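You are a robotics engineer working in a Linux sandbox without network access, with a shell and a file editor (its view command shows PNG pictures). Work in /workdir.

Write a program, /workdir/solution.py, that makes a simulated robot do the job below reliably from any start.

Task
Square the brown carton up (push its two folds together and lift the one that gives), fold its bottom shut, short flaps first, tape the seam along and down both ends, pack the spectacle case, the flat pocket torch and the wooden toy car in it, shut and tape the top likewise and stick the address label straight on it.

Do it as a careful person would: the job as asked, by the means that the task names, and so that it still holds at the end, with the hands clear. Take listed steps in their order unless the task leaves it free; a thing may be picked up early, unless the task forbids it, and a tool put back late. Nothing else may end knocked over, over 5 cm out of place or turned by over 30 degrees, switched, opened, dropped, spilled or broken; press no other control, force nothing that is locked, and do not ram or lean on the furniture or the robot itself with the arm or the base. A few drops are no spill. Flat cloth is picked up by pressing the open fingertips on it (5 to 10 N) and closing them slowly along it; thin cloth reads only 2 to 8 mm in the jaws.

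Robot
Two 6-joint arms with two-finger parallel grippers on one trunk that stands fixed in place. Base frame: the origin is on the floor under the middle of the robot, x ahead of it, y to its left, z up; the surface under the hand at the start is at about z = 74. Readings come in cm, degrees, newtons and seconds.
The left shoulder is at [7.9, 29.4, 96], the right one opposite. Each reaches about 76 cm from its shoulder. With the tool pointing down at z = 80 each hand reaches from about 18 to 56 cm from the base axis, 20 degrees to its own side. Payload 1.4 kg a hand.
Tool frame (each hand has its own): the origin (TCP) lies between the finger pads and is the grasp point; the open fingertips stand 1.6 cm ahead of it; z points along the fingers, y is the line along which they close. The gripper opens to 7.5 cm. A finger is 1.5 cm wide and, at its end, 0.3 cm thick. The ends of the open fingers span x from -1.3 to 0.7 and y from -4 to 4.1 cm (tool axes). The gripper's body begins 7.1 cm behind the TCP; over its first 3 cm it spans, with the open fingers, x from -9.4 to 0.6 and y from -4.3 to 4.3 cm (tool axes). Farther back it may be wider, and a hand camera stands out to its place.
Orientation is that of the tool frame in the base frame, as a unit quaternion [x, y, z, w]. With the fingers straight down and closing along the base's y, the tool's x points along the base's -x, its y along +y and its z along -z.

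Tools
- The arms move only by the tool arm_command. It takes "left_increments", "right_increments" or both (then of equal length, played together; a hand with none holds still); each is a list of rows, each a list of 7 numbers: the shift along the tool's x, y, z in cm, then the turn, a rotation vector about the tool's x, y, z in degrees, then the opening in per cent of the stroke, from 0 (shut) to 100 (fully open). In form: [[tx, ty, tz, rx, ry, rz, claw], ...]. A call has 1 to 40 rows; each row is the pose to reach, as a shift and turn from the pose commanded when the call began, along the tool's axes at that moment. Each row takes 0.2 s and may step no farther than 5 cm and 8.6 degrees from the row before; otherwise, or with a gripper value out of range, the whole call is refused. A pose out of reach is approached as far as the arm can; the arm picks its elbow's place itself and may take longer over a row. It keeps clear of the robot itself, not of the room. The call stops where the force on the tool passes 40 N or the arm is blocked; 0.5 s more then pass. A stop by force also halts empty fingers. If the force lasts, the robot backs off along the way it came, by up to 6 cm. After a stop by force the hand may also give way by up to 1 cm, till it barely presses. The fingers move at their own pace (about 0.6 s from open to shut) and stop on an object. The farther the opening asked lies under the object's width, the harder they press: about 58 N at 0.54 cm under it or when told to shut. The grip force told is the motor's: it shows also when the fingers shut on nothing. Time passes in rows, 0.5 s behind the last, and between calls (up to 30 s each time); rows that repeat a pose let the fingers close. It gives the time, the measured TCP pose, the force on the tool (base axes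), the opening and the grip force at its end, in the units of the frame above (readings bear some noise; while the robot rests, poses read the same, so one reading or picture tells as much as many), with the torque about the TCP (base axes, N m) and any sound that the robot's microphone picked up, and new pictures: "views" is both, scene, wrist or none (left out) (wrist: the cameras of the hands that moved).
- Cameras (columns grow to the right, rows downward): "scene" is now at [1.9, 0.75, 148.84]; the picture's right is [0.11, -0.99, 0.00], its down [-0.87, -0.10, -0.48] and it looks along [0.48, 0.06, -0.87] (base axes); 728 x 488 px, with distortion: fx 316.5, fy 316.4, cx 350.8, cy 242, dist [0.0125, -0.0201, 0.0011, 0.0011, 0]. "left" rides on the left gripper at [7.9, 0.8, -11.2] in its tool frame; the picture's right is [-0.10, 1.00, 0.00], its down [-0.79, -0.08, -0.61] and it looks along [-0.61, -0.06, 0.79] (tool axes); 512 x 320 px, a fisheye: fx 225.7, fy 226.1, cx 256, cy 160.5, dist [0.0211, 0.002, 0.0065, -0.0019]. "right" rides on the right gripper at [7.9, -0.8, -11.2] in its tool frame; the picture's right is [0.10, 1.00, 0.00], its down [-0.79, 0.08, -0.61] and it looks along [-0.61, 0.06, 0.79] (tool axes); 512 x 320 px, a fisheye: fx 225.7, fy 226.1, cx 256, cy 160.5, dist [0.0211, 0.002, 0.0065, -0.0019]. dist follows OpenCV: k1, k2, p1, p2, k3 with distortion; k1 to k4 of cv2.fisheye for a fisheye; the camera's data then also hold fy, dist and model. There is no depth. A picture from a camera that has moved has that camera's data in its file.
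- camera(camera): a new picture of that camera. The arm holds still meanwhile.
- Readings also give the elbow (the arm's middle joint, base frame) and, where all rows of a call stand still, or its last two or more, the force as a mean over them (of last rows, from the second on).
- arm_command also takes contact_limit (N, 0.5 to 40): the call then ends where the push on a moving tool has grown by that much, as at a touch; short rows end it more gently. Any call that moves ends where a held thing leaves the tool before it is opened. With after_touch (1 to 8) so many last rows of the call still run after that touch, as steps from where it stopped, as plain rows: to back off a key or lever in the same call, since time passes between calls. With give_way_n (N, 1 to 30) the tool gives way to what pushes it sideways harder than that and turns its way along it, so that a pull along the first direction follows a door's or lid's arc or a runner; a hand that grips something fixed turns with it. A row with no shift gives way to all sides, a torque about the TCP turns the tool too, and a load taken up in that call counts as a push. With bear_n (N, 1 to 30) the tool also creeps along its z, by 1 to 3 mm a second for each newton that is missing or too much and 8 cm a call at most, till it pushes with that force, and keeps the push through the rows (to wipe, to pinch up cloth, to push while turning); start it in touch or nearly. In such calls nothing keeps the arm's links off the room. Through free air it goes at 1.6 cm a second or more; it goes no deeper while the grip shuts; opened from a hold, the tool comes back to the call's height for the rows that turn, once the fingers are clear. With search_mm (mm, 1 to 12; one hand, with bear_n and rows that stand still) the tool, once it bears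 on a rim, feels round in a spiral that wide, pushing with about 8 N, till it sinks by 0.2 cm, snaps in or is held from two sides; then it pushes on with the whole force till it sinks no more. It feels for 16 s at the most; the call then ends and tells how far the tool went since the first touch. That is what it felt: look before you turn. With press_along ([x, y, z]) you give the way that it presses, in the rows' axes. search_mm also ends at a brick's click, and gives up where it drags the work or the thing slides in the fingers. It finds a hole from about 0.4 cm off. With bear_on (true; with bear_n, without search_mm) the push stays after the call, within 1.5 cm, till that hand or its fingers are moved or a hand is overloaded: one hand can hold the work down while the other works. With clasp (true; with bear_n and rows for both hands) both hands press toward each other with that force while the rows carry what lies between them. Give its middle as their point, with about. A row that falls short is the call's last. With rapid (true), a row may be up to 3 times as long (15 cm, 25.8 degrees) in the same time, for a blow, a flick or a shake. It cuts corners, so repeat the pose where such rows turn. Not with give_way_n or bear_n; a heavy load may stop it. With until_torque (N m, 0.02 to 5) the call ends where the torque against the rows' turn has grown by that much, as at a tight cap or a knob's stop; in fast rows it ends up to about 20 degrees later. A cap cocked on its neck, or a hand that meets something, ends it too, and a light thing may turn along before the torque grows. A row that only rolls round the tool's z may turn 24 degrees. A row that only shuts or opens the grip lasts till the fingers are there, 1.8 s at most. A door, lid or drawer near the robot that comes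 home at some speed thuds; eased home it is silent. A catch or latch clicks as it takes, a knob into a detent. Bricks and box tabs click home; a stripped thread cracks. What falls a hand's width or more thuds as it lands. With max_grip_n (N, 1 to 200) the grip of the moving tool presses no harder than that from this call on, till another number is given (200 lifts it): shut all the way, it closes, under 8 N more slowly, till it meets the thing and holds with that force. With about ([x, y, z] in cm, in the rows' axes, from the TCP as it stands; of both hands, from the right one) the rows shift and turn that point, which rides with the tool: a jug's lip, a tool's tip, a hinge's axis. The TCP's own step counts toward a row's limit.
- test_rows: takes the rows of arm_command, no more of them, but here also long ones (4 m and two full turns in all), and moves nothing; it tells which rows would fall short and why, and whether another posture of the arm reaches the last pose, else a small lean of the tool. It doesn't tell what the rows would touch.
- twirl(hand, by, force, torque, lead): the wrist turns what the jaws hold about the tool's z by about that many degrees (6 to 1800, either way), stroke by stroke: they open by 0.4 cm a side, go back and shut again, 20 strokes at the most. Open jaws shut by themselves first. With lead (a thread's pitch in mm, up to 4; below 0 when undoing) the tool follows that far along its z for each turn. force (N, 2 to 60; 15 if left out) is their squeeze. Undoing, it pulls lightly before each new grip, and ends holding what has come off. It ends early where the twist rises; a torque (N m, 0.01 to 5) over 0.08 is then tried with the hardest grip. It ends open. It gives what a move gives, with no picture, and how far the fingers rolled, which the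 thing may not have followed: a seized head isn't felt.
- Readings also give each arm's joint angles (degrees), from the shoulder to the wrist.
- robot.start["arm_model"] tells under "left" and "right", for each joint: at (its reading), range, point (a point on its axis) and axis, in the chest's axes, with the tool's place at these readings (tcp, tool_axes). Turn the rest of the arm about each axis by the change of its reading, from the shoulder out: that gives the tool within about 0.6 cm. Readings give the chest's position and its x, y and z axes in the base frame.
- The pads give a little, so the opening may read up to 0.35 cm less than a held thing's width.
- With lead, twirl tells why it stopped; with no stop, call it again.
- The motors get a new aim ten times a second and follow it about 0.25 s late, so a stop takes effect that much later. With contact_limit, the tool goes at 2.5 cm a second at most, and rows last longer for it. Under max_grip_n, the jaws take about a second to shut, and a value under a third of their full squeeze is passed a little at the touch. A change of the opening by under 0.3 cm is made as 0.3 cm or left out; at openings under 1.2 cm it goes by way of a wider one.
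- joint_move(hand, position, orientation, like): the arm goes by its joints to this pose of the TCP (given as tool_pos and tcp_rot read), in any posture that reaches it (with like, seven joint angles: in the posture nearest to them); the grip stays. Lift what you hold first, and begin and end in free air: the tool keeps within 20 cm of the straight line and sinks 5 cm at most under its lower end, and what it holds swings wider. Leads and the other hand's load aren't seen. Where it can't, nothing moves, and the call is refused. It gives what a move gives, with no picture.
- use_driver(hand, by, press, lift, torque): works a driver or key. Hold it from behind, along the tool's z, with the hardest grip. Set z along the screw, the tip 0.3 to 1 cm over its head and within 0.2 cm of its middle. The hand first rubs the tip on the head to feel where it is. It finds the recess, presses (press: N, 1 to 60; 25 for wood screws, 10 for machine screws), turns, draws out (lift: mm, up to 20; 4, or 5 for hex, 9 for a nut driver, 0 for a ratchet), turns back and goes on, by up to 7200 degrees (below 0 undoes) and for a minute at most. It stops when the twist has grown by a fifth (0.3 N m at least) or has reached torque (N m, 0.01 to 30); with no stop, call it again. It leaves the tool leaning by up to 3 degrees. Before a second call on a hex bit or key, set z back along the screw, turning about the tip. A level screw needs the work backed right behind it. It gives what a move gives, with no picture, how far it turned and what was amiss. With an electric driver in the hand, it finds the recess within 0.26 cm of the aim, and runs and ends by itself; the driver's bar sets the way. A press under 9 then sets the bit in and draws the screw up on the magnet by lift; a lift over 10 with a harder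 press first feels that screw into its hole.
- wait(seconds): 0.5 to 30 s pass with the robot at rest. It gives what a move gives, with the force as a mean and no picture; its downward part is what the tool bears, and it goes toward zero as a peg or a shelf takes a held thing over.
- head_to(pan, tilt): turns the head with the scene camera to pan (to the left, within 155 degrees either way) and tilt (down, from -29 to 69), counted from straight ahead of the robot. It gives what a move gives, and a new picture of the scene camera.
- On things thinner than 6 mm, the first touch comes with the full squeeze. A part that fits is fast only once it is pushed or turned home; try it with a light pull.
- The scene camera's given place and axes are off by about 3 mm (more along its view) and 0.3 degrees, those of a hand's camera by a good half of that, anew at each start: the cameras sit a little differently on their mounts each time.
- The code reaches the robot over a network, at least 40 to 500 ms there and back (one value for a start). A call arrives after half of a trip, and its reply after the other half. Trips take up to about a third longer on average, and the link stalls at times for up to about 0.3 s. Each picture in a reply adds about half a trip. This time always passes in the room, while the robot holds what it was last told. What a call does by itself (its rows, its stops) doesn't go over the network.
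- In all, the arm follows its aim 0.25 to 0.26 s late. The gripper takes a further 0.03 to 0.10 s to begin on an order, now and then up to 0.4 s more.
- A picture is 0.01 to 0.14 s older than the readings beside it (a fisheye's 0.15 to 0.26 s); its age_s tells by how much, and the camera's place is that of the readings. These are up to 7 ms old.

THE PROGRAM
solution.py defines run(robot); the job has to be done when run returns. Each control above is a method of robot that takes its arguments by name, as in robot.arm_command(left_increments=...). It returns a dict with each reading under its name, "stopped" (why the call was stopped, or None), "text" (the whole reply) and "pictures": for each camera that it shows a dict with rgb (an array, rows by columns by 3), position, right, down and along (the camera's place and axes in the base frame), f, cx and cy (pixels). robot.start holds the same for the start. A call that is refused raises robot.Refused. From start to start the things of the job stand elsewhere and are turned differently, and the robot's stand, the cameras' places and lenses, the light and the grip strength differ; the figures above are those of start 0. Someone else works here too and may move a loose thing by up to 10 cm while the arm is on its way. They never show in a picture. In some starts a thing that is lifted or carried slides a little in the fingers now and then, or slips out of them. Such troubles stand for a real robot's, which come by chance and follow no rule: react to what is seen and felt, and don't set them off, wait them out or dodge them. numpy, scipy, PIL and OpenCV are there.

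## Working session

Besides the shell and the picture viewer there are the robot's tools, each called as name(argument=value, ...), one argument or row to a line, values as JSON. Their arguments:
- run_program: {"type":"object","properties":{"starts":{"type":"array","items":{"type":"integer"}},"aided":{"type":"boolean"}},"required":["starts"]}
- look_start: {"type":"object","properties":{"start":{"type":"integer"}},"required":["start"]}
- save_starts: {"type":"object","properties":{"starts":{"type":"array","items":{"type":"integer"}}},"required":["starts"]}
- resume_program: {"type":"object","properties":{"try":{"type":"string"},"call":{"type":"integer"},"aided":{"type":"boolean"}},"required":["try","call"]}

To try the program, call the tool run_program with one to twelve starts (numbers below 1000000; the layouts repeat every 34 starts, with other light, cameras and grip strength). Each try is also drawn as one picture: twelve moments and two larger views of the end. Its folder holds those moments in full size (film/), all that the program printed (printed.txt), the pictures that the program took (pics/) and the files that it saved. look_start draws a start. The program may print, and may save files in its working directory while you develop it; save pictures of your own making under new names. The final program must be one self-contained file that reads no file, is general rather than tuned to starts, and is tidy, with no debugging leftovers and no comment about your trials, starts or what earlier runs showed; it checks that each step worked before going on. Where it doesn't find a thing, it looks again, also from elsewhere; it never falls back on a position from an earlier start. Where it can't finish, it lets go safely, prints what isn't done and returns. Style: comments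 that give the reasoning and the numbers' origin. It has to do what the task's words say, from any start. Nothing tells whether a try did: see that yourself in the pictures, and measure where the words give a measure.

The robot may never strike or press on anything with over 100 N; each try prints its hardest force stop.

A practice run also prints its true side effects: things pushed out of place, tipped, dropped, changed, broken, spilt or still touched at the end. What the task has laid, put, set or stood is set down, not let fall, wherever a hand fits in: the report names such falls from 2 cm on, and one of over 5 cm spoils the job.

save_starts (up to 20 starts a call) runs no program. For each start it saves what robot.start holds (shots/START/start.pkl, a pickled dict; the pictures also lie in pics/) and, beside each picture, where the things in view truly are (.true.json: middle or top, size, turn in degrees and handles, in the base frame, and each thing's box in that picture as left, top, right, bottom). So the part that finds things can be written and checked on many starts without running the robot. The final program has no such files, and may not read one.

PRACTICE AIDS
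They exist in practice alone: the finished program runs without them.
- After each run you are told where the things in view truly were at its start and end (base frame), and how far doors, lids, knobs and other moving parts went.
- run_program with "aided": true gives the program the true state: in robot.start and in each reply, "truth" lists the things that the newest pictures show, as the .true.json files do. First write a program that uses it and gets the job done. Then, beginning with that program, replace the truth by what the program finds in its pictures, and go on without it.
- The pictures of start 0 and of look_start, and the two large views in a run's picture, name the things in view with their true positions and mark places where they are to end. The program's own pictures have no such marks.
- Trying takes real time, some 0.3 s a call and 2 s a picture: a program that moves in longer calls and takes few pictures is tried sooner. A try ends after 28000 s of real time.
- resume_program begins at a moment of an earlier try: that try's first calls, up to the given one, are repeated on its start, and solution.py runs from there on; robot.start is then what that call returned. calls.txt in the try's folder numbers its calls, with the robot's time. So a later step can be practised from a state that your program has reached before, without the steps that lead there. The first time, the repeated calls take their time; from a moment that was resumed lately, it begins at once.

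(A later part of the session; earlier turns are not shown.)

View /tmp/m.png

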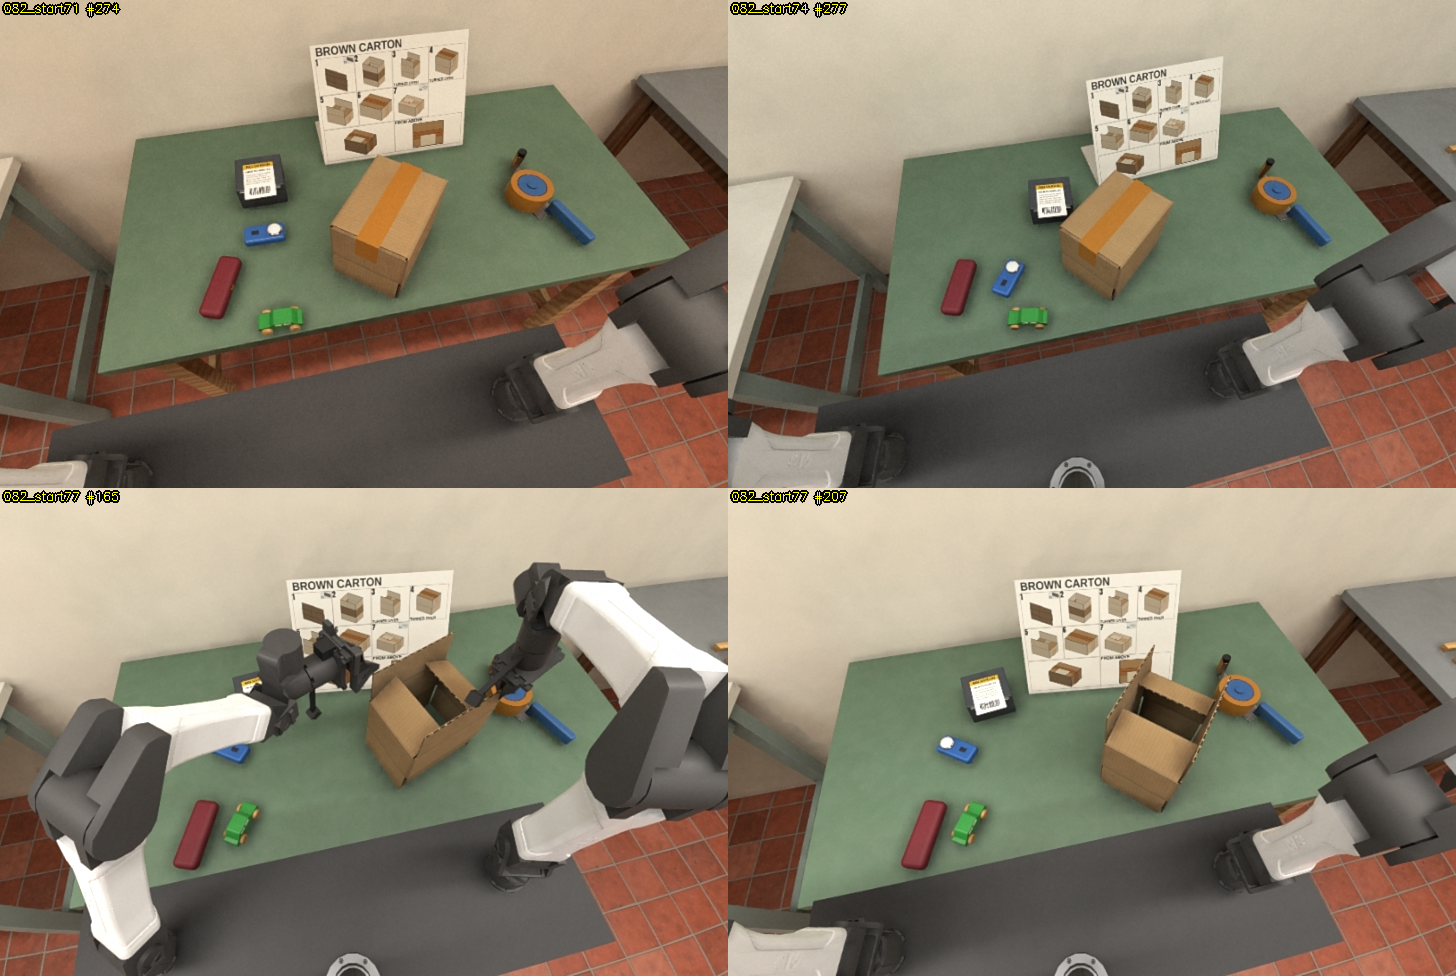

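```bash
cd /workdir && wc -l src/*.py && ls tools
```

```text
   341 src/arms.py
    38 src/base0.py
   138 src/dbg.py
   135 src/dev.py
    22 src/e1.py
    39 src/e10.py
    50 src/e11.py
    48 src/e12.py
    58 src/e13.py
    36 src/e14.py
    45 src/e15.py
    53 src/e16.py
    57 src/e17.py
    50 src/e18.py
    47 src/e19.py
    12 src/e2.py
    54 src/e20.py
    38 src/e21.py
    47 src/e22.py
    64 src/e23.py
    59 src/e24.py
    49 src/e25.py
    40 src/e26.py
    29 src/e3.py
     4 src/e30.py
     8 src/e31.py
     5 src/e32.py
     5 src/e33.py
     6 src/e34.py
    25 src/e35.py
    20 src/e4.py
     3 src/e40.py
     9 src/e41.py
    34 src/e42.py
     3 src/e43.py
     8 src/e44.py
     4 src/e45.py
     3 src/e46.py
    12 src/e47.py
     5 src/e48.py
    26 src/e5.py
    29 src/e6.py
    17 src/e7.py
    21 src/e8.py
    30 src/e9.py
   236 src/geo.py
     9 src/head.py
   177 src/model.py
   263 src/see.py
   188 src/steps1.py
   259 src/steps2.py
   572 src/steps3.py
   452 src/steps4.py
   215 src/steps5.py
   158 src/steps6.py
    82 src/steps7.py
    34 src/x.py
  4471 total
_a.py
_b.py
_c.py
_d.py
b2
both.py
brief
common.py
darks.py
dry.py
dry_bg.py
ed.py
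final.py
fitdbg.py
flapfit.py
flapset.py
flaptest.py
gunreach.py
handover.py
lag.py
lateral.py
lay.py
layover.py
lg.py
map.py
mont.py
opens.py
opens2.py
pic.py
resume.py
scan.py
slides.py
sq.py
st.py
standreach.py
summ.py
tails.py
tape.py
taperips.py
tr.py
tt.py
turnreach.py
wallstart.py
world.py
wrist.py
```

```bash
cd /workdir && cat src/geo.py src/model.py src/arms.py
```

```text
import contextlib
import itertools
import math
import re
from collections import namedtuple
from functools import lru_cache, partial

import numpy as np
import cv2
from scipy.ndimage import binary_fill_holes
from scipy.optimize import minimize
from scipy.spatial.transform import Rotation as Rot

X, Y, Z = np.eye(3)
HANDS = ("left", "right")


def vec(*v):
    return np.array(v, float)


def cos(deg):
    return math.cos(math.radians(deg))


def sin(deg):
    return math.sin(math.radians(deg))


def acos(c):
    return math.degrees(math.acos(max(-1.0, min(1.0, c))))


def unit(v):
    v = np.asarray(v, float)
    return v / math.sqrt(v @ v)


def cross(a, b):
    return vec(a[1] * b[2] - a[2] * b[1], a[2] * b[0] - a[0] * b[2], a[0] * b[1] - a[1] * b[0])


def rot(axis, deg):
    """Rotation matrix about an axis."""
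    (x, y, z), c, s = unit(axis).tolist(), cos(deg), sin(deg)
    t = 1 - c
    return np.array([[c + x * x * t, x * y * t - z * s, x * z * t + y * s],
                     [x * y * t + z * s, c + y * y * t, y * z * t - x * s],
                     [x * z * t - y * s, y * z * t + x * s, c + z * z * t]])


def rotvec(R):
    return Rot.from_matrix(R).as_rotvec(degrees=True)


def from_rotvec(v):
    return Rot.from_rotvec(np.array(v, float), degrees=True).as_matrix()


def frame(z, y=None, x=None):
    """Axes (as columns) from the z axis and a hint for y or x."""
    z = unit(z)
    if y is not None:
        y = unit(y - z * np.dot(y, z))
        return np.column_stack([cross(y, z), y, z])
    x = unit(x - z * np.dot(x, z))
    return np.column_stack([x, cross(z, x), z])


def heading(deg):
    return vec(cos(deg), sin(deg), 0)


def bearing(v):
    return math.degrees(math.atan2(v[1], v[0]))


def wrap(deg, period=360):
    return (deg + period / 2) % period - period / 2


def pose(p, R=np.eye(3)):
    T = np.eye(4)
    T[:3, :3], T[:3, 3] = R, p
    return T


def inv(T):
    return pose(-T[:3, :3].T @ T[:3, 3], T[:3, :3].T)


def apply(T, pts):
    return np.asarray(pts, float) @ T[:3, :3].T + T[:3, 3]


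def shifted(T, d):
    return pose(T[:3, 3] + d, T[:3, :3])


def turned(T, axis, deg, about):
    """The pose T after a turn about an axis through a point."""
    R = rot(axis, deg)
    return pose(about + R @ (T[:3, 3] - about), R @ T[:3, :3])


def gap(A, B):
    """Distance (cm) and angle (degrees) between two poses."""
    return np.linalg.norm(A[:3, 3] - B[:3, 3]), acos((np.sum(A[:3, :3] * B[:3, :3]) - 1) / 2)


def blend(A, B, t):
    turn = from_rotvec(rotvec(A[:3, :3].T @ B[:3, :3]) * t)
    return pose(A[:3, 3] * (1 - t) + B[:3, 3] * t, A[:3, :3] @ turn)


DOWN = frame(-Z, y=Y)

# ---------------------------------------------------------------- kinematics
# Link lengths from arm_model. The angles here are the same for both arms: yaw, shoulder,
# elbow, wrist pitch, wrist yaw, roll; all zero is upper arm upright and tool straight ahead.
BASE = {"left": vec(6, 30, 96), "right": vec(6, -30, 96)}
UPPER, FORE, WRIST, TOOL = vec(0, 0, 26.4), vec(24.5, 0, 6), vec(7.4, 0, 0), vec(16.63, 0, -4.4)
TOOL_AXES = frame(X, y=Y)
Q_LO, Q_HI = vec(-148, -88, -88, -88, -88, -118), vec(148, 118, 85, 88, 88, 118)


def angles_of(hand, reading):
    a, side = reading, (1 if hand == "right" else -1)
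    return vec(side * a[0], a[1], a[3] - 90, a[4], -side * (a[5] - 90), side * a[6])


def chain(hand, q):
    """Tool pose and the places of shoulder, elbow, wrist pitch and wrist yaw joints."""
    R = rot(Z, q[0])
    pts = [BASE[hand] + R @ vec(2, 0, 0)]
    for a, link in zip(q[1:4], (UPPER, FORE, WRIST)):
        R = R @ rot(Y, a)
        pts.append(pts[-1] + R @ link)
    R = R @ rot(Z, q[4]) @ rot(X, q[5])
    return pose(pts[-1] + R @ TOOL, R @ TOOL_AXES), np.array(pts)


def solve(hand, T):
    """Joint angles (elbow up) for a tool pose, and the room in degrees to the nearest limit."""
    R = T[:3, :3] @ TOOL_AXES.T
    w = T[:3, 3] - R @ TOOL - BASE[hand]
    yaw = bearing(w)
    M = rot(Z, -yaw) @ R
    pitch, swing, roll = bearing((M[0, 0], -M[2, 0])), 90 - acos(M[1, 0]), bearing((M[1, 1], -M[1, 2]))
    r = math.hypot(w[0], w[1]) - 2 - WRIST[0] * cos(pitch)
    h = w[2] + WRIST[0] * sin(pitch)
    a, b, d = UPPER[2], math.hypot(*FORE), math.hypot(r, h)
    shoulder = bearing((h, r)) - acos((d * d + a * a - b * b) / (2 * a * d))
    elbow = acos((d * d - a * a - b * b) / (2 * a * b)) - bearing((FORE[2], FORE[0]))
    q = vec(yaw, shoulder, elbow, wrap(pitch - shoulder - elbow), swing, roll)
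    # A nearly straight elbow counts as a limit too: 1 cm of reach is worth 5 degrees.
    return q, min((q - Q_LO).min(), (Q_HI - q).min(), 5 * (a + b - 0.3 - d))


# ---------------------------------------------------------------- cameras
class View:
    """One picture with its camera model."""

    def __init__(self, pic):
        self.rgb = np.ascontiguousarray(pic["rgb"])
        self.T = pose(pic["position"], np.column_stack([pic["right"], pic["down"], pic["along"]]))
        u, _, vt = np.linalg.svd(self.T[:3, :3])
        self.T[:3, :3] = u @ vt
        self.K = np.array([[pic["f"], 0, pic["cx"]], [0, pic.get("fy", pic["f"]), pic["cy"]], [0, 0, 1.0]])
        self.dist = np.array(pic.get("dist", np.zeros(5)), float)
        self.fisheye = pic.get("model") == "fisheye"

    def project(self, pts):
        c = apply(inv(self.T), pts)
        x, y, z = c[..., 0], c[..., 1], c[..., 2]
        k = self.dist
        if self.fisheye:
            r = np.hypot(x, y) + 1e-9
            t = np.arctan2(r, z)
            s = t * (1 + k[0] * t**2 + k[1] * t**4 + k[2] * t**6 + k[3] * t**8) / r
            u, v = x * s, y * s
        else:
            z = np.maximum(z, 1e-3)
            x, y = np.clip(x / z, -1.6, 1.6), np.clip(y / z, -1.6, 1.6)
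            r2 = x * x + y * y
            s = 1 + k[0] * r2 + k[1] * r2**2 + k[4] * r2**3
            u = x * s + 2 * k[2] * x * y + k[3] * (r2 + 2 * x * x)
            v = y * s + k[2] * (r2 + 2 * y * y) + 2 * k[3] * x * y
        return np.stack([u * self.K[0, 0] + self.K[0, 2], v * self.K[1, 1] + self.K[1, 2]], -1)

    def rays(self, px):
        px = np.asarray(px, float).reshape(-1, 1, 2)
        if self.fisheye:
            n = (px[:, 0] - self.K[:2, 2]) / np.diag(self.K)[:2]
            s = np.linalg.norm(n, axis=1) + 1e-9
            t, k = s.copy(), self.dist
            for _ in range(6):
                t = s / (1 + k[0] * t**2 + k[1] * t**4 + k[2] * t**6 + k[3] * t**8)
            d = np.column_stack([n * (np.sin(t) / s)[:, None], np.cos(t)])
        else:
            n = cv2.undistortPoints(px, self.K, self.dist)[:, 0]
            d = np.column_stack([n, np.ones(len(n))])
            d /= np.linalg.norm(d, axis=1)[:, None]
        return d @ self.T[:3, :3].T

    def on_plane(self, px, point, normal=Z):
        d, o = self.rays(px), self.T[:3, 3]
        return o + d * (np.dot(point - o, normal) / (d @ normal))[:, None]

    def warp(self, origin, du, dv, size, image=None):
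        """Square-on picture of a plane: pixel (i, j) shows origin + i * du + j * dv."""
        i, j = np.meshgrid(np.arange(size[0]), np.arange(size[1]))
        px = self.project(origin + i[..., None] * du + j[..., None] * dv).astype(np.float32)
        return cv2.remap(self.rgb if image is None else image, px[..., 0], px[..., 1], cv2.INTER_LINEAR)


def jacobian(hand, q):
    """Rows: TCP shift (cm) and turn (rad) for a radian of each joint."""
    T, pts = chain(hand, q)
    R = rot(Z, q[0])
    side = R @ Y
    axes = [Z, side, side, side, R @ rot(Y, q[1] + q[2] + q[3]) @ Z, T[:3, 2]]
    points = [BASE[hand], *pts, pts[3]]
    return np.array([[*cross(a, T[:3, 3] - p), *a] for a, p in zip(axes, points)]).T


# Stiffness of the joints (N m / rad), fitted to the lag and the force read while pressing.
STIFFNESS = vec(300, 280, 200, 15, 14, 10.3)


def loaded(hand, T, *pushes):
    """The command under which the soft arm stands at T while it exerts each (force, point)."""
    q = solve(hand, T)[0]
    J = jacobian(hand, q)
    torque = sum(J[:3].T @ force + J[3:].T @ cross(at - T[:3, 3], force) for force, at in pushes) / 100
    return chain(hand, q + np.degrees(torque / STIFFNESS))[0]


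# ---------------------------------------------------------------- shapes
TABLE = 74.0
TIP = vec(-0.3, 0, 1.6)  # middle of the finger ends in the tool frame


class Block:
    """A box in the room: the pose of its middle and its half sizes."""

    def __init__(self, T, size):
        self.T, self.half = T, np.asarray(size, float) / 2

    def distance(self, pts):
        d = np.abs((pts - self.T[:3, 3]) @ self.T[:3, :3]) - self.half
        return np.linalg.norm(np.maximum(d, 0), axis=-1) + np.minimum(d.max(-1), 0)

    def balls(self, radius=1.5):
        """Balls that roughly fill the block."""
        radius = min(radius, *self.half)
        rows = [np.linspace(radius - h, h - radius, int(np.ceil(h / 2))) if h > 2 else [0] for h in self.half]
        middles = apply(self.T, list(itertools.product(*rows)))
        return np.column_stack([middles, np.full(len(middles), radius)])


def filled(blocks):
    return np.vstack([block.balls() for block in blocks])


# The stand with the plate that carries the arms, and the mast of the head. They are measured in the scene picture;
# the robot keeps another 1.8 cm round the stand.
TRUNK = [Block(pose([4.3, 0, 71.3]), (24, 86, 40)), Block(pose([-3, 0, 120]), (8, 8, 62))]

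# Balls (x, y, z, radius) that cover a finger, with y counted from its pad, and the rest of a hand.
FINGER = np.array([[0.3, 0.15, 1.35, 0.25], [-1, 0.15, 1.35, 0.25], [0.1, 0.5, -1.5, 0.5], [-3.1, 0.5, -1.5, 0.5],
                   [-1.5, 0.5, -1.5, 0.5], *([x, 0.7, -3.1, 0.7] for x in (-0.1, -1.9, -3.7, -5.5)),
                   *([x, 1.0, -4.8, 1.0] for x in (-0.3, -2.3, -4.4, -6.4)), [-8.4, 1.0, -5.2, 1.0]])
FINGER_ENDS = [i + first for first in (0, len(FINGER)) for i in range(3)]
PALM = np.array([[x, y, -8.3, 1.4] for x in (-0.6, -4.4, -8.2) for y in (-3.1, 0, 3.1)]
                + [[-4.4, 0, -12.5, 3.6], [-4.4, 0, -16.6, 4.0], [3, 0, -11.8, 1.0], [8.2, 0, -11.8, 2.4]])


def balls(hand, q, opening=0.0):
    """Balls that cover the hand and the arm, in the base frame."""
    T, joints = chain(hand, q)
    finger = FINGER + vec(0, opening / 2, 0, 0)
    local = np.vstack([finger, finger * vec(1, -1, 1, 1), PALM])
    shoulder, elbow, wrist = joints[:3]
    motor = joints[3] + 7 * rot(Z, q[0]) @ rot(Y, sum(q[1:4])) @ Z
    arm = [[*motor, 3.3], [*wrist, 4.5], [*elbow, 5.5]] + [[*(elbow + (wrist - elbow) * t), 4.5] for t in (0.25, 0.5, 0.75)]
    arm += [[*(shoulder + (elbow - shoulder) * t), 4.0] for t in (0.5, 0.75)]
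    return np.vstack([np.column_stack([apply(T, local[:, :3]), local[:, 3]]), arm])


def room(b, blocks):
    """Least distance between balls and blocks."""
    return min([(k.distance(b[:, :3]) - b[:, 3]).min() for k in blocks], default=99.0)


def apart(a, b):
    """Least distance between two sets of balls."""
    return (np.linalg.norm(a[:, None, :3] - b[None, :, :3], axis=-1) - a[:, None, 3] - b[None, :, 3]).min()


def between(a, b):
    """Room between two arms, less what the robot itself keeps: 1.5 cm, and 4.8 round an elbow and a square forearm.

    The last 49 balls are the arm's own; any before them cover what it holds, of which the robot knows nothing.
    """
    kept = np.full((len(a), len(b)), 1.5)
    kept[-6:-2, -49:] = kept[-49:, -6:-2] = 4.8
    return (np.linalg.norm(a[:, None, :3] - b[None, :, :3], axis=-1) - a[:, None, 3] - b[None, :, 3] - kept).min()


def own_room(hand, b):
    """Distance of the hand and forearm from the trunk, and of the hand from the arm's own shoulder and upper arm.
    The forearm's square edges stand out of its balls."""
    own = np.vstack([b[-2:], [[*BASE[hand], 6.0]]])
    return min(room(b[:-2], TRUNK), room(b[-5:-2], TRUNK) - 1.8, apart(b[:-6], own))


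# The carton's inner sizes, the length of its flaps and the card's thickness. The creases of the
# short flaps lie one card lower than those of the long ones, which are to lie on top.
LENGTH, WIDTH, HEIGHT, FLAP, CARD = 22.0, 16.0, 10.1, 8.0, 0.35


class Carton:
    """The carton: x runs along the seam and z toward the end that is worked on.

    Its sides are counted round z from +x on, so that 0 and 2 are the short ones. The flaps' angles
    are 0 when open and 90 when shut; None stands for an end that is taped or of no interest.
    """

    def __init__(self, T, shear=90, upper=(0, 0, 0, 0), lower=(0, 0, 0, 0)):
        self.T, self.shear, self.upper, self.lower = T, shear, upper, lower
        self.middle, self.seam, self.axis = T[:3, 3], T[:3, 0], T[:3, 2]
        self.across = rot(self.axis, shear) @ self.seam

    def but(self, **changes):
        return Carton(**{**dict(T=self.T, shear=self.shear, upper=self.upper, lower=self.lower), **changes})

    def side(self, k):
        """Middle of a wall's inner face, the way along it, the way out of it, and its length."""
        sign = 1 if k < 2 else -1
        if k % 2:
            p, along, length = self.across * WIDTH / 2, -self.seam, LENGTH
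        else:
            p, along, length = self.seam * LENGTH / 2, self.across, WIDTH
        return self.middle + sign * p, sign * along, sign * cross(along, self.axis), length

    def flap(self, k, angle, end=1):
        """Middle of a flap's crease, the way from there to its edge, and the way out of its outer face."""
        p, _, out, _ = self.side(k)
        up = end * self.axis
        crease = p + up * (HEIGHT / 2 - (0 if k % 2 else 0.4))
        return crease, up * cos(angle) - out * sin(angle), out * cos(angle) + up * sin(angle)

    def hinge(self, k, angle=None):
        """The frame of an upper flap: x runs along its crease, z from there toward its edge."""
        crease, edge, face = self.flap(k, self.upper[k] if angle is None else angle)
        return pose(crease + CARD / 2 * face, frame(edge, x=self.side(k)[1]))

    def folded(self, k, angle):
        return self.but(upper=(*self.upper[:k], angle, *self.upper[k + 1:]))

    def on_flap(self, k, angle, reach, along=0.0, above=0.0):
        """A point on or above the outer face of an upper flap."""
        crease, edge, face = self.flap(k, angle)
        return crease + reach * edge + along * self.side(k)[1] + (CARD + above) * face

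    def blocks(self, held=None):
        """The walls and the open flaps, without an upper flap that is held."""
        found = []
        for k in range(4):
            p, along, out, length = self.side(k)
            found.append(Block(pose(p + out * CARD / 2, frame(out, x=along)), (length, HEIGHT, CARD)))
            for end, angles in ((1, self.upper), (-1, self.lower)):
                if angles is not None and (end, k) != (1, held):
                    crease, edge, face = self.flap(k, angles[k], end)
                    middle = crease + edge * FLAP / 2 + face * CARD / 2
                    found.append(Block(pose(middle, frame(face, x=along)), (length, FLAP, CARD)))
        return found
< truncated lines 379-450 >
...0)) @ rot(Z, roll))


def drawn_back(T, by):
    return T @ pose([0, 0, -by])


def outward(hand, T):
    """The level way from an arm's shoulder to a pose."""
    return unit((T[:3, 3] - BASE[hand]) * vec(1, 1, 0))


def steps(A, B, step, turn):
    d, a = gap(A, B)
    return max(1, int(np.ceil(max(d / step, a / turn) - 1e-6)))


Plan = namedtuple("Plan", "score choice way")


def strictly(free):
    """A lack of room counts fourfold where the robot itself would stop short."""
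    return min(free, 4 * free)


def feasible(plan, what, least=-3.0):
    """The balls round the hand are generous, so a plan may cut into them a little."""
    if plan.score < least:
        raise Failed("found no way to " + what)
    return plan


class Arms:
    """Turns poses in the base frame into rows, and keeps track of what was commanded."""

    def __init__(self, robot):
        self.robot, self.heard = robot, []
        self.note(robot.start)
        self.aim = {h: self.at(h) for h in HANDS}
        self.opening = {h: self.width(h) for h in HANDS}
        self.load = {h: np.zeros((0, 4)) for h in HANDS}  # balls round a held thing, in the tool frame
        self.blocks, self.walls = {}, []  # what stands in the room, by name, and the carton's own walls and flaps
        self.missed = []  # poses in which the jaws have just failed to get hold
        self.random = np.random.default_rng(0)

    def note(self, reply):
        if "left_tool_pos" in reply:
            self.now = reply
        self.heard += reply.get("text", "").partition("heard:")[2].split("\n")[0].replace(",", " ").split()
        return reply

    def call(self, name, **args):
        try:
            return self.note(getattr(self.robot, name)(**args))
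        except self.robot.Refused as refusal:
            raise Failed("the robot refused a call: %s" % refusal) from refusal

    def at(self, hand):
        return pose(self.now[hand + "_tool_pos"], Rot.from_quat(self.now[hand + "_tcp_rot"]).as_matrix())

    def tip(self, hand):
        return apply(self.at(hand), TIP)

    def lag(self, hand):
        return self.tip(hand) - apply(self.aim[hand], TIP)

    def width(self, hand):
        return self.now[hand + "_grip_width"]

    def force(self, hand):
        return vec(*self.now[hand + "_ft_force"])

    def play(self, paths, **options):
        """One row for each pose."""
        count = max(map(len, paths.values()))
        paths = {h: p + p[-1:] * (count - len(p)) for h, p in paths.items()}
        for i in range(0, count, 40):
            for h, path in paths.items():
                moves = [inv(self.aim[h]) @ T for T in path[i:i + 40]]
                claw = float(np.clip(self.opening[h] / 0.075, 0, 100))
                options[h + "_increments"] = [[*M[:3, 3].tolist(), *rotvec(M[:3, :3]).tolist(), claw] for M in moves]
            reply = self.call("arm_command", **options)
            for h, path in paths.items():
                short = reply["stopped"] or h + " hand out of reach" in reply["text"]
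                self.aim[h] = self.at(h) if short else path[i:i + 40][-1]
            slipped = "left the tool" in str(reply["stopped"])
            if slipped and all(self.opening[h] > 2 for h in paths):
                # Jaws that are not shut have only brushed something.
                row = i + int(re.search(r"row (\d+)", reply["stopped"])[1]) - 1
                return self.glide(**{h: path[row:] for h, path in paths.items()})
            if reply["stopped"]:
                raise (Slipped if slipped else Stopped)("a move was %s" % reply["stopped"])

    def glide(self, left=(), right=(), step=2.5, turn=7, hold=0, **options):
        """Straight moves through the given poses, both hands in step."""
        ways = {h: list(w) for h, w in zip(HANDS, (left, right)) if len(w)}
        paths, last = {h: [] for h in ways}, dict(self.aim)
        for i in range(max(map(len, ways.values()))):
            goals = {h: w[min(i, len(w) - 1)] for h, w in ways.items()}
            n = max(steps(last[h], T, step, turn) for h, T in goals.items())
            for h, T in goals.items():
                paths[h] += [blend(last[h], T, (k + 1) / n) for k in range(n)]
            last = goals
        self.play({h: p + p[-1:] * hold for h, p in paths.items()}, **options)

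    def move(self, hand, *way, **options):
        self.glide(**{hand: way}, **options)

    def jaws(self, hand, opening, **options):
        self.opening[hand] = opening
        self.play({hand: [self.aim[hand]] * 3}, **options)

    def ahead(self, hand, T):
        """The command that brings the hand to T if it lags as it does now."""
        return T @ inv(self.at(hand)) @ self.aim[hand]

    def settle(self, goals, within=0.25, axes=(1, 1, 1), turn=False):
        """Makes up for the soft joints' lag till the readings are at the goals. Gives the lag by hand."""
        if turn:
            self.glide(**{h: [self.ahead(h, T)] for h, T in goals.items()})
        for _ in range(2):
            errors = {h: (T[:3, 3] - self.at(h)[:3, 3]) * axes for h, T in goals.items()}
            if max(np.linalg.norm(e) for e in errors.values()) < within:
                break
            self.glide(**{h: [shifted(self.aim[h], np.clip(e, -1.5, 1.5))] for h, e in errors.items()})
        return {h: self.aim[h][:3, 3] - T[:3, 3] for h, T in goals.items()}

    def feel(self, hands, way, force=5.0, step=0.3, farthest=3.0):
        """Edges the hands on till each meets something. Gives where their finger ends then read.

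        The hands must have come that way already, so that the joints' friction is in the first reading. Steps are
        short since an upright hand is as stiff as 30 N a centimetre.
        """
        before = {h: self.force(h) @ way for h in hands}
        going = list(hands)
        for _ in range(int(farthest / step)):
            self.glide(**{h: [shifted(self.aim[h], step * way)] for h in going})
            going = [h for h in going if before[h] - self.force(h) @ way < force]
            if not going:
                break
        return {h: self.tip(h) for h in hands}

    def press(self, hand, T, force):
        """Pushes with the finger ends at T, and puts the push right by its reading. Along the fingers the hand is so stiff
        that an error of a few millimetres would drive them into the card."""
        goal, free, push = self.ahead(hand, T), self.force(hand), 0.6 * force
        # The command for a push lies centimetres to the side, so the hand has to touch first.
        self.move(hand, goal, step=1)
        for _ in range(3):
            self.move(hand, loaded(hand, goal, (push, apply(T, TIP))), step=1, hold=2)
            if (self.tip(hand) - apply(T, TIP)) @ unit(force) > 1.5:
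                raise Stopped("there is nothing to press on")
            push = push + 0.8 * (force + self.force(hand) - free)

    def body(self, hand):
        """Balls round an arm where it is now."""
        return self.shape(hand, solve(hand, self.at(hand))[0])

    def shape(self, hand, q, opening=None):
        """Balls round an arm and what it holds."""
        b = balls(hand, q, self.opening[hand] if opening is None else opening)
        load = self.load[hand]
        if len(load):
            b = np.vstack([np.column_stack([apply(chain(hand, q)[0], load[:, :3]), load[:, 3]]), b])
        return b

    def shapes(self, hand, way, opening=None):
        return [self.shape(hand, solve(hand, T)[0], w) for T, w in zip(way, np.broadcast_to(opening, len(way)))]

    def clearances(self, hand, q, mate):
        """The room between an arm and each thing that it could run into."""
        b = self.shape(hand, q)
        return vec(*[room(b, blocks) for blocks in (*self.blocks.values(), self.walls)],
                   (b[:, 2] - b[:, 3]).min() - TABLE, own_room(hand, b), between(b, mate))

    def route(self, hand, goal, keep=3.0):
        """Joint angles along a free way to a pose: straight if possible, else by two random trees."""
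        mate = self.body(other(hand))
        ends = [np.clip(solve(hand, T)[0], Q_LO + 0.5, Q_HI - 0.5) for T in (self.aim[hand], goal)]
        tight = [self.clearances(hand, q, mate) for q in ends]
        places = [chain(hand, q)[0][:3, 3] for q in ends]

        def free(q):
            # Less room has to do close to an end that has less itself.
            p = chain(hand, q)[0][:3, 3]
            need = np.minimum(*[c - 0.9 / keep + 0.15 * np.linalg.norm(p - e) for c, e in zip(tight, places)])
            return all(self.clearances(hand, q, mate) > np.minimum(keep, need))

        def joined(a, b):
            n = int(np.abs((b - a) * vec(1, 1, 0.8, 0.5, 0.5, 0.4)).max() / 2) + 1
            return all(free(a + (b - a) * k / n) for k in sorted(range(1, n + 1), key=lambda k: -(k & -k)))

        if joined(*ends):
            return ends
        trees = [[(q, None)] for q in ends]
        for tree, T in zip(trees, (self.aim[hand], goal)):
            # From a tight spot, the way out is mostly upward or backward.
            for q, margin in (solve(hand, shifted(drawn_back(T, back), up * Z)) for back in (0, 6) for up in (5, 14)):
                if margin > 0 and joined(tree[0][0], q):
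                    tree.append((q, tree[0]))
        lo = np.maximum(np.minimum(*ends) - 50, vec(-100, -60, -70, -80, -75, -112))
        hi = np.minimum(np.maximum(*ends) + 50, vec(100, 80, 80, 84, 75, 112))
        for k in range(1200):
            mine, theirs = trees[k % 2], trees[1 - k % 2]
            target = theirs[k // 2][0] if k < 2 * len(theirs) and k < 10 else self.random.uniform(lo, hi)
            near = min(mine, key=lambda node: np.linalg.norm(node[0] - target))
            q = near[0] + (target - near[0]) * min(1, 35 / np.linalg.norm(target - near[0]))
            if not joined(near[0], q):
                continue
            mine.append((q, near))
            meet = min(theirs, key=lambda node: np.linalg.norm(node[0] - q))
            if joined(q, meet[0]):
                halves = [[], []]
                for half, node in zip(halves, (mine[-1], meet) if k % 2 == 0 else (meet, mine[-1])):
                    while node:
                        half.append(node[0])
                        node = node[1]
                way = halves[0][::-1] + halves[1]
                for _ in range(40):
                    i, j = sorted(self.random.choice(len(way) - 1, 2))
                    a, b = (way[n] + (way[n + 1] - way[n]) * self.random.uniform() for n in (i, j))
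                    if i < j and joined(a, b):
                        way[i + 1:j + 1] = [a, b]
                return way
        if keep > 1:
            return self.route(hand, goal, keep / 2)
        raise Failed("found no free way for the %s arm" % hand)

    def travel(self, hand, goal, step=4.0, turn=8.0):
        """A move through free air, round whatever is known to stand there."""
        for _ in range(3):
            self.play({hand: self.rows_to(hand, goal, step, turn)})
            # No friction or load drags a hand this far: the robot has cut a move short, and its aim is not the one noted here.
            if not differ(self.at(hand), goal, *((4.5, 13) if len(self.load[hand]) else (1.1, 5))):
                return
            self.aim[hand] = self.at(hand)
        raise Failed("the %s arm does not get through" % hand)

    def rows_to(self, hand, goal, step, turn):
        way = self.route(hand, goal)
        fine = [chain(hand, a + (b - a) * t)[0] for a, b in zip(way, way[1:])
                for t in np.linspace(0, 1, int(np.abs(b - a).max() * 1.5) + 2)[1:]][:-1] + [goal]
        path, last = [], self.aim[hand]
        for T, after in zip(fine, fine[1:] + [None]):
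            if after is None or steps(last, after, step, turn) > 1:
                n = steps(last, T, step, turn)
                path += [blend(last, T, (k + 1) / n) for k in range(n)]
                last = T
        return path

    def rate(self, hand, way, opening=None, skip=(), work=None, mates=None, floor=-99.0):
        """The least room along a way, in cm; 5 degrees to a joint's limit count as 1 cm.

        For each pose, opening may give the jaws' width, work the blocks that the finger ends work on,
        and mates the other arm's balls.
        """
        blocks = [k for name, ks in self.blocks.items() if name not in skip for k in ks]
        solved, held = [], len(self.load[hand])
        worst = 99.0 if all(differ(T, bad, 1.5, 10) for T in way for bad in self.missed) else -0.5
        for T in way:
            q, margin = solve(hand, T)
            worst = min(worst, strictly(margin / 5))
            if worst <= floor:
                return worst
            solved.append(q)
        for i, (q, width) in enumerate(zip(solved, np.broadcast_to(opening, len(way)))):
            b = self.shape(hand, q, width)
            # The finger ends are meant to touch; what lies behind them may come close, if it must.
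            rest = np.delete(b[held:], FINGER_ENDS, 0)
            near = min(room(rest, work[i] if work else ()), (rest[:, 2] - rest[:, 3]).min() - TABLE)
            worst = min(worst, room(b, blocks), strictly(own_room(hand, b)), 2.5 * near)
            if mates:
                worst = min(worst, strictly(between(b, mates[i])))
            if worst <= floor:
                break
        return worst

    def choose(self, hand, make, choices, cost=None, enough=3.0, **rating):
        """Of the ways that make() gives for the choices (if any), the one with the most room, less its cost."""
        best = Plan(-99.0, None, None)
        priced = [(cost(*choice) if cost else 0, choice) for choice in itertools.product(*choices)]
        for price, choice in sorted(priced, key=lambda entry: entry[0]):
            way = make(*choice) if enough - price > best.score else None
            if way:
                score = min(enough, self.rate(hand, way, floor=best.score + price, **rating)) - price
                if score > best.score:
                    best = Plan(score, choice, way)
        return best

    def choose_both(self, make, choices, **options):
        """Ways that the two hands can go at the same time; choices and ways are given by hand."""
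        alone = {h: self.choose(h, partial(make, h), choices, **options) for h in HANDS}
        best = Plan(-99.0, None, None)
        if min(plan.score for plan in alone.values()) <= best.score:
            return best
        for first in HANDS:
            score, choice, way = alone[first]
            second = other(first)
            mates = self.shapes(first, way, options.get("opening"))
            mate = self.choose(second, partial(make, second), choices, mates=mates, **options)
            if min(score, mate.score) > best.score:
                best = Plan(min(score, mate.score), {first: choice, second: mate.choice}, {first: way, second: mate.way})
            if best.score >= min(plan.score for plan in alone.values()):
                break
        return best
```

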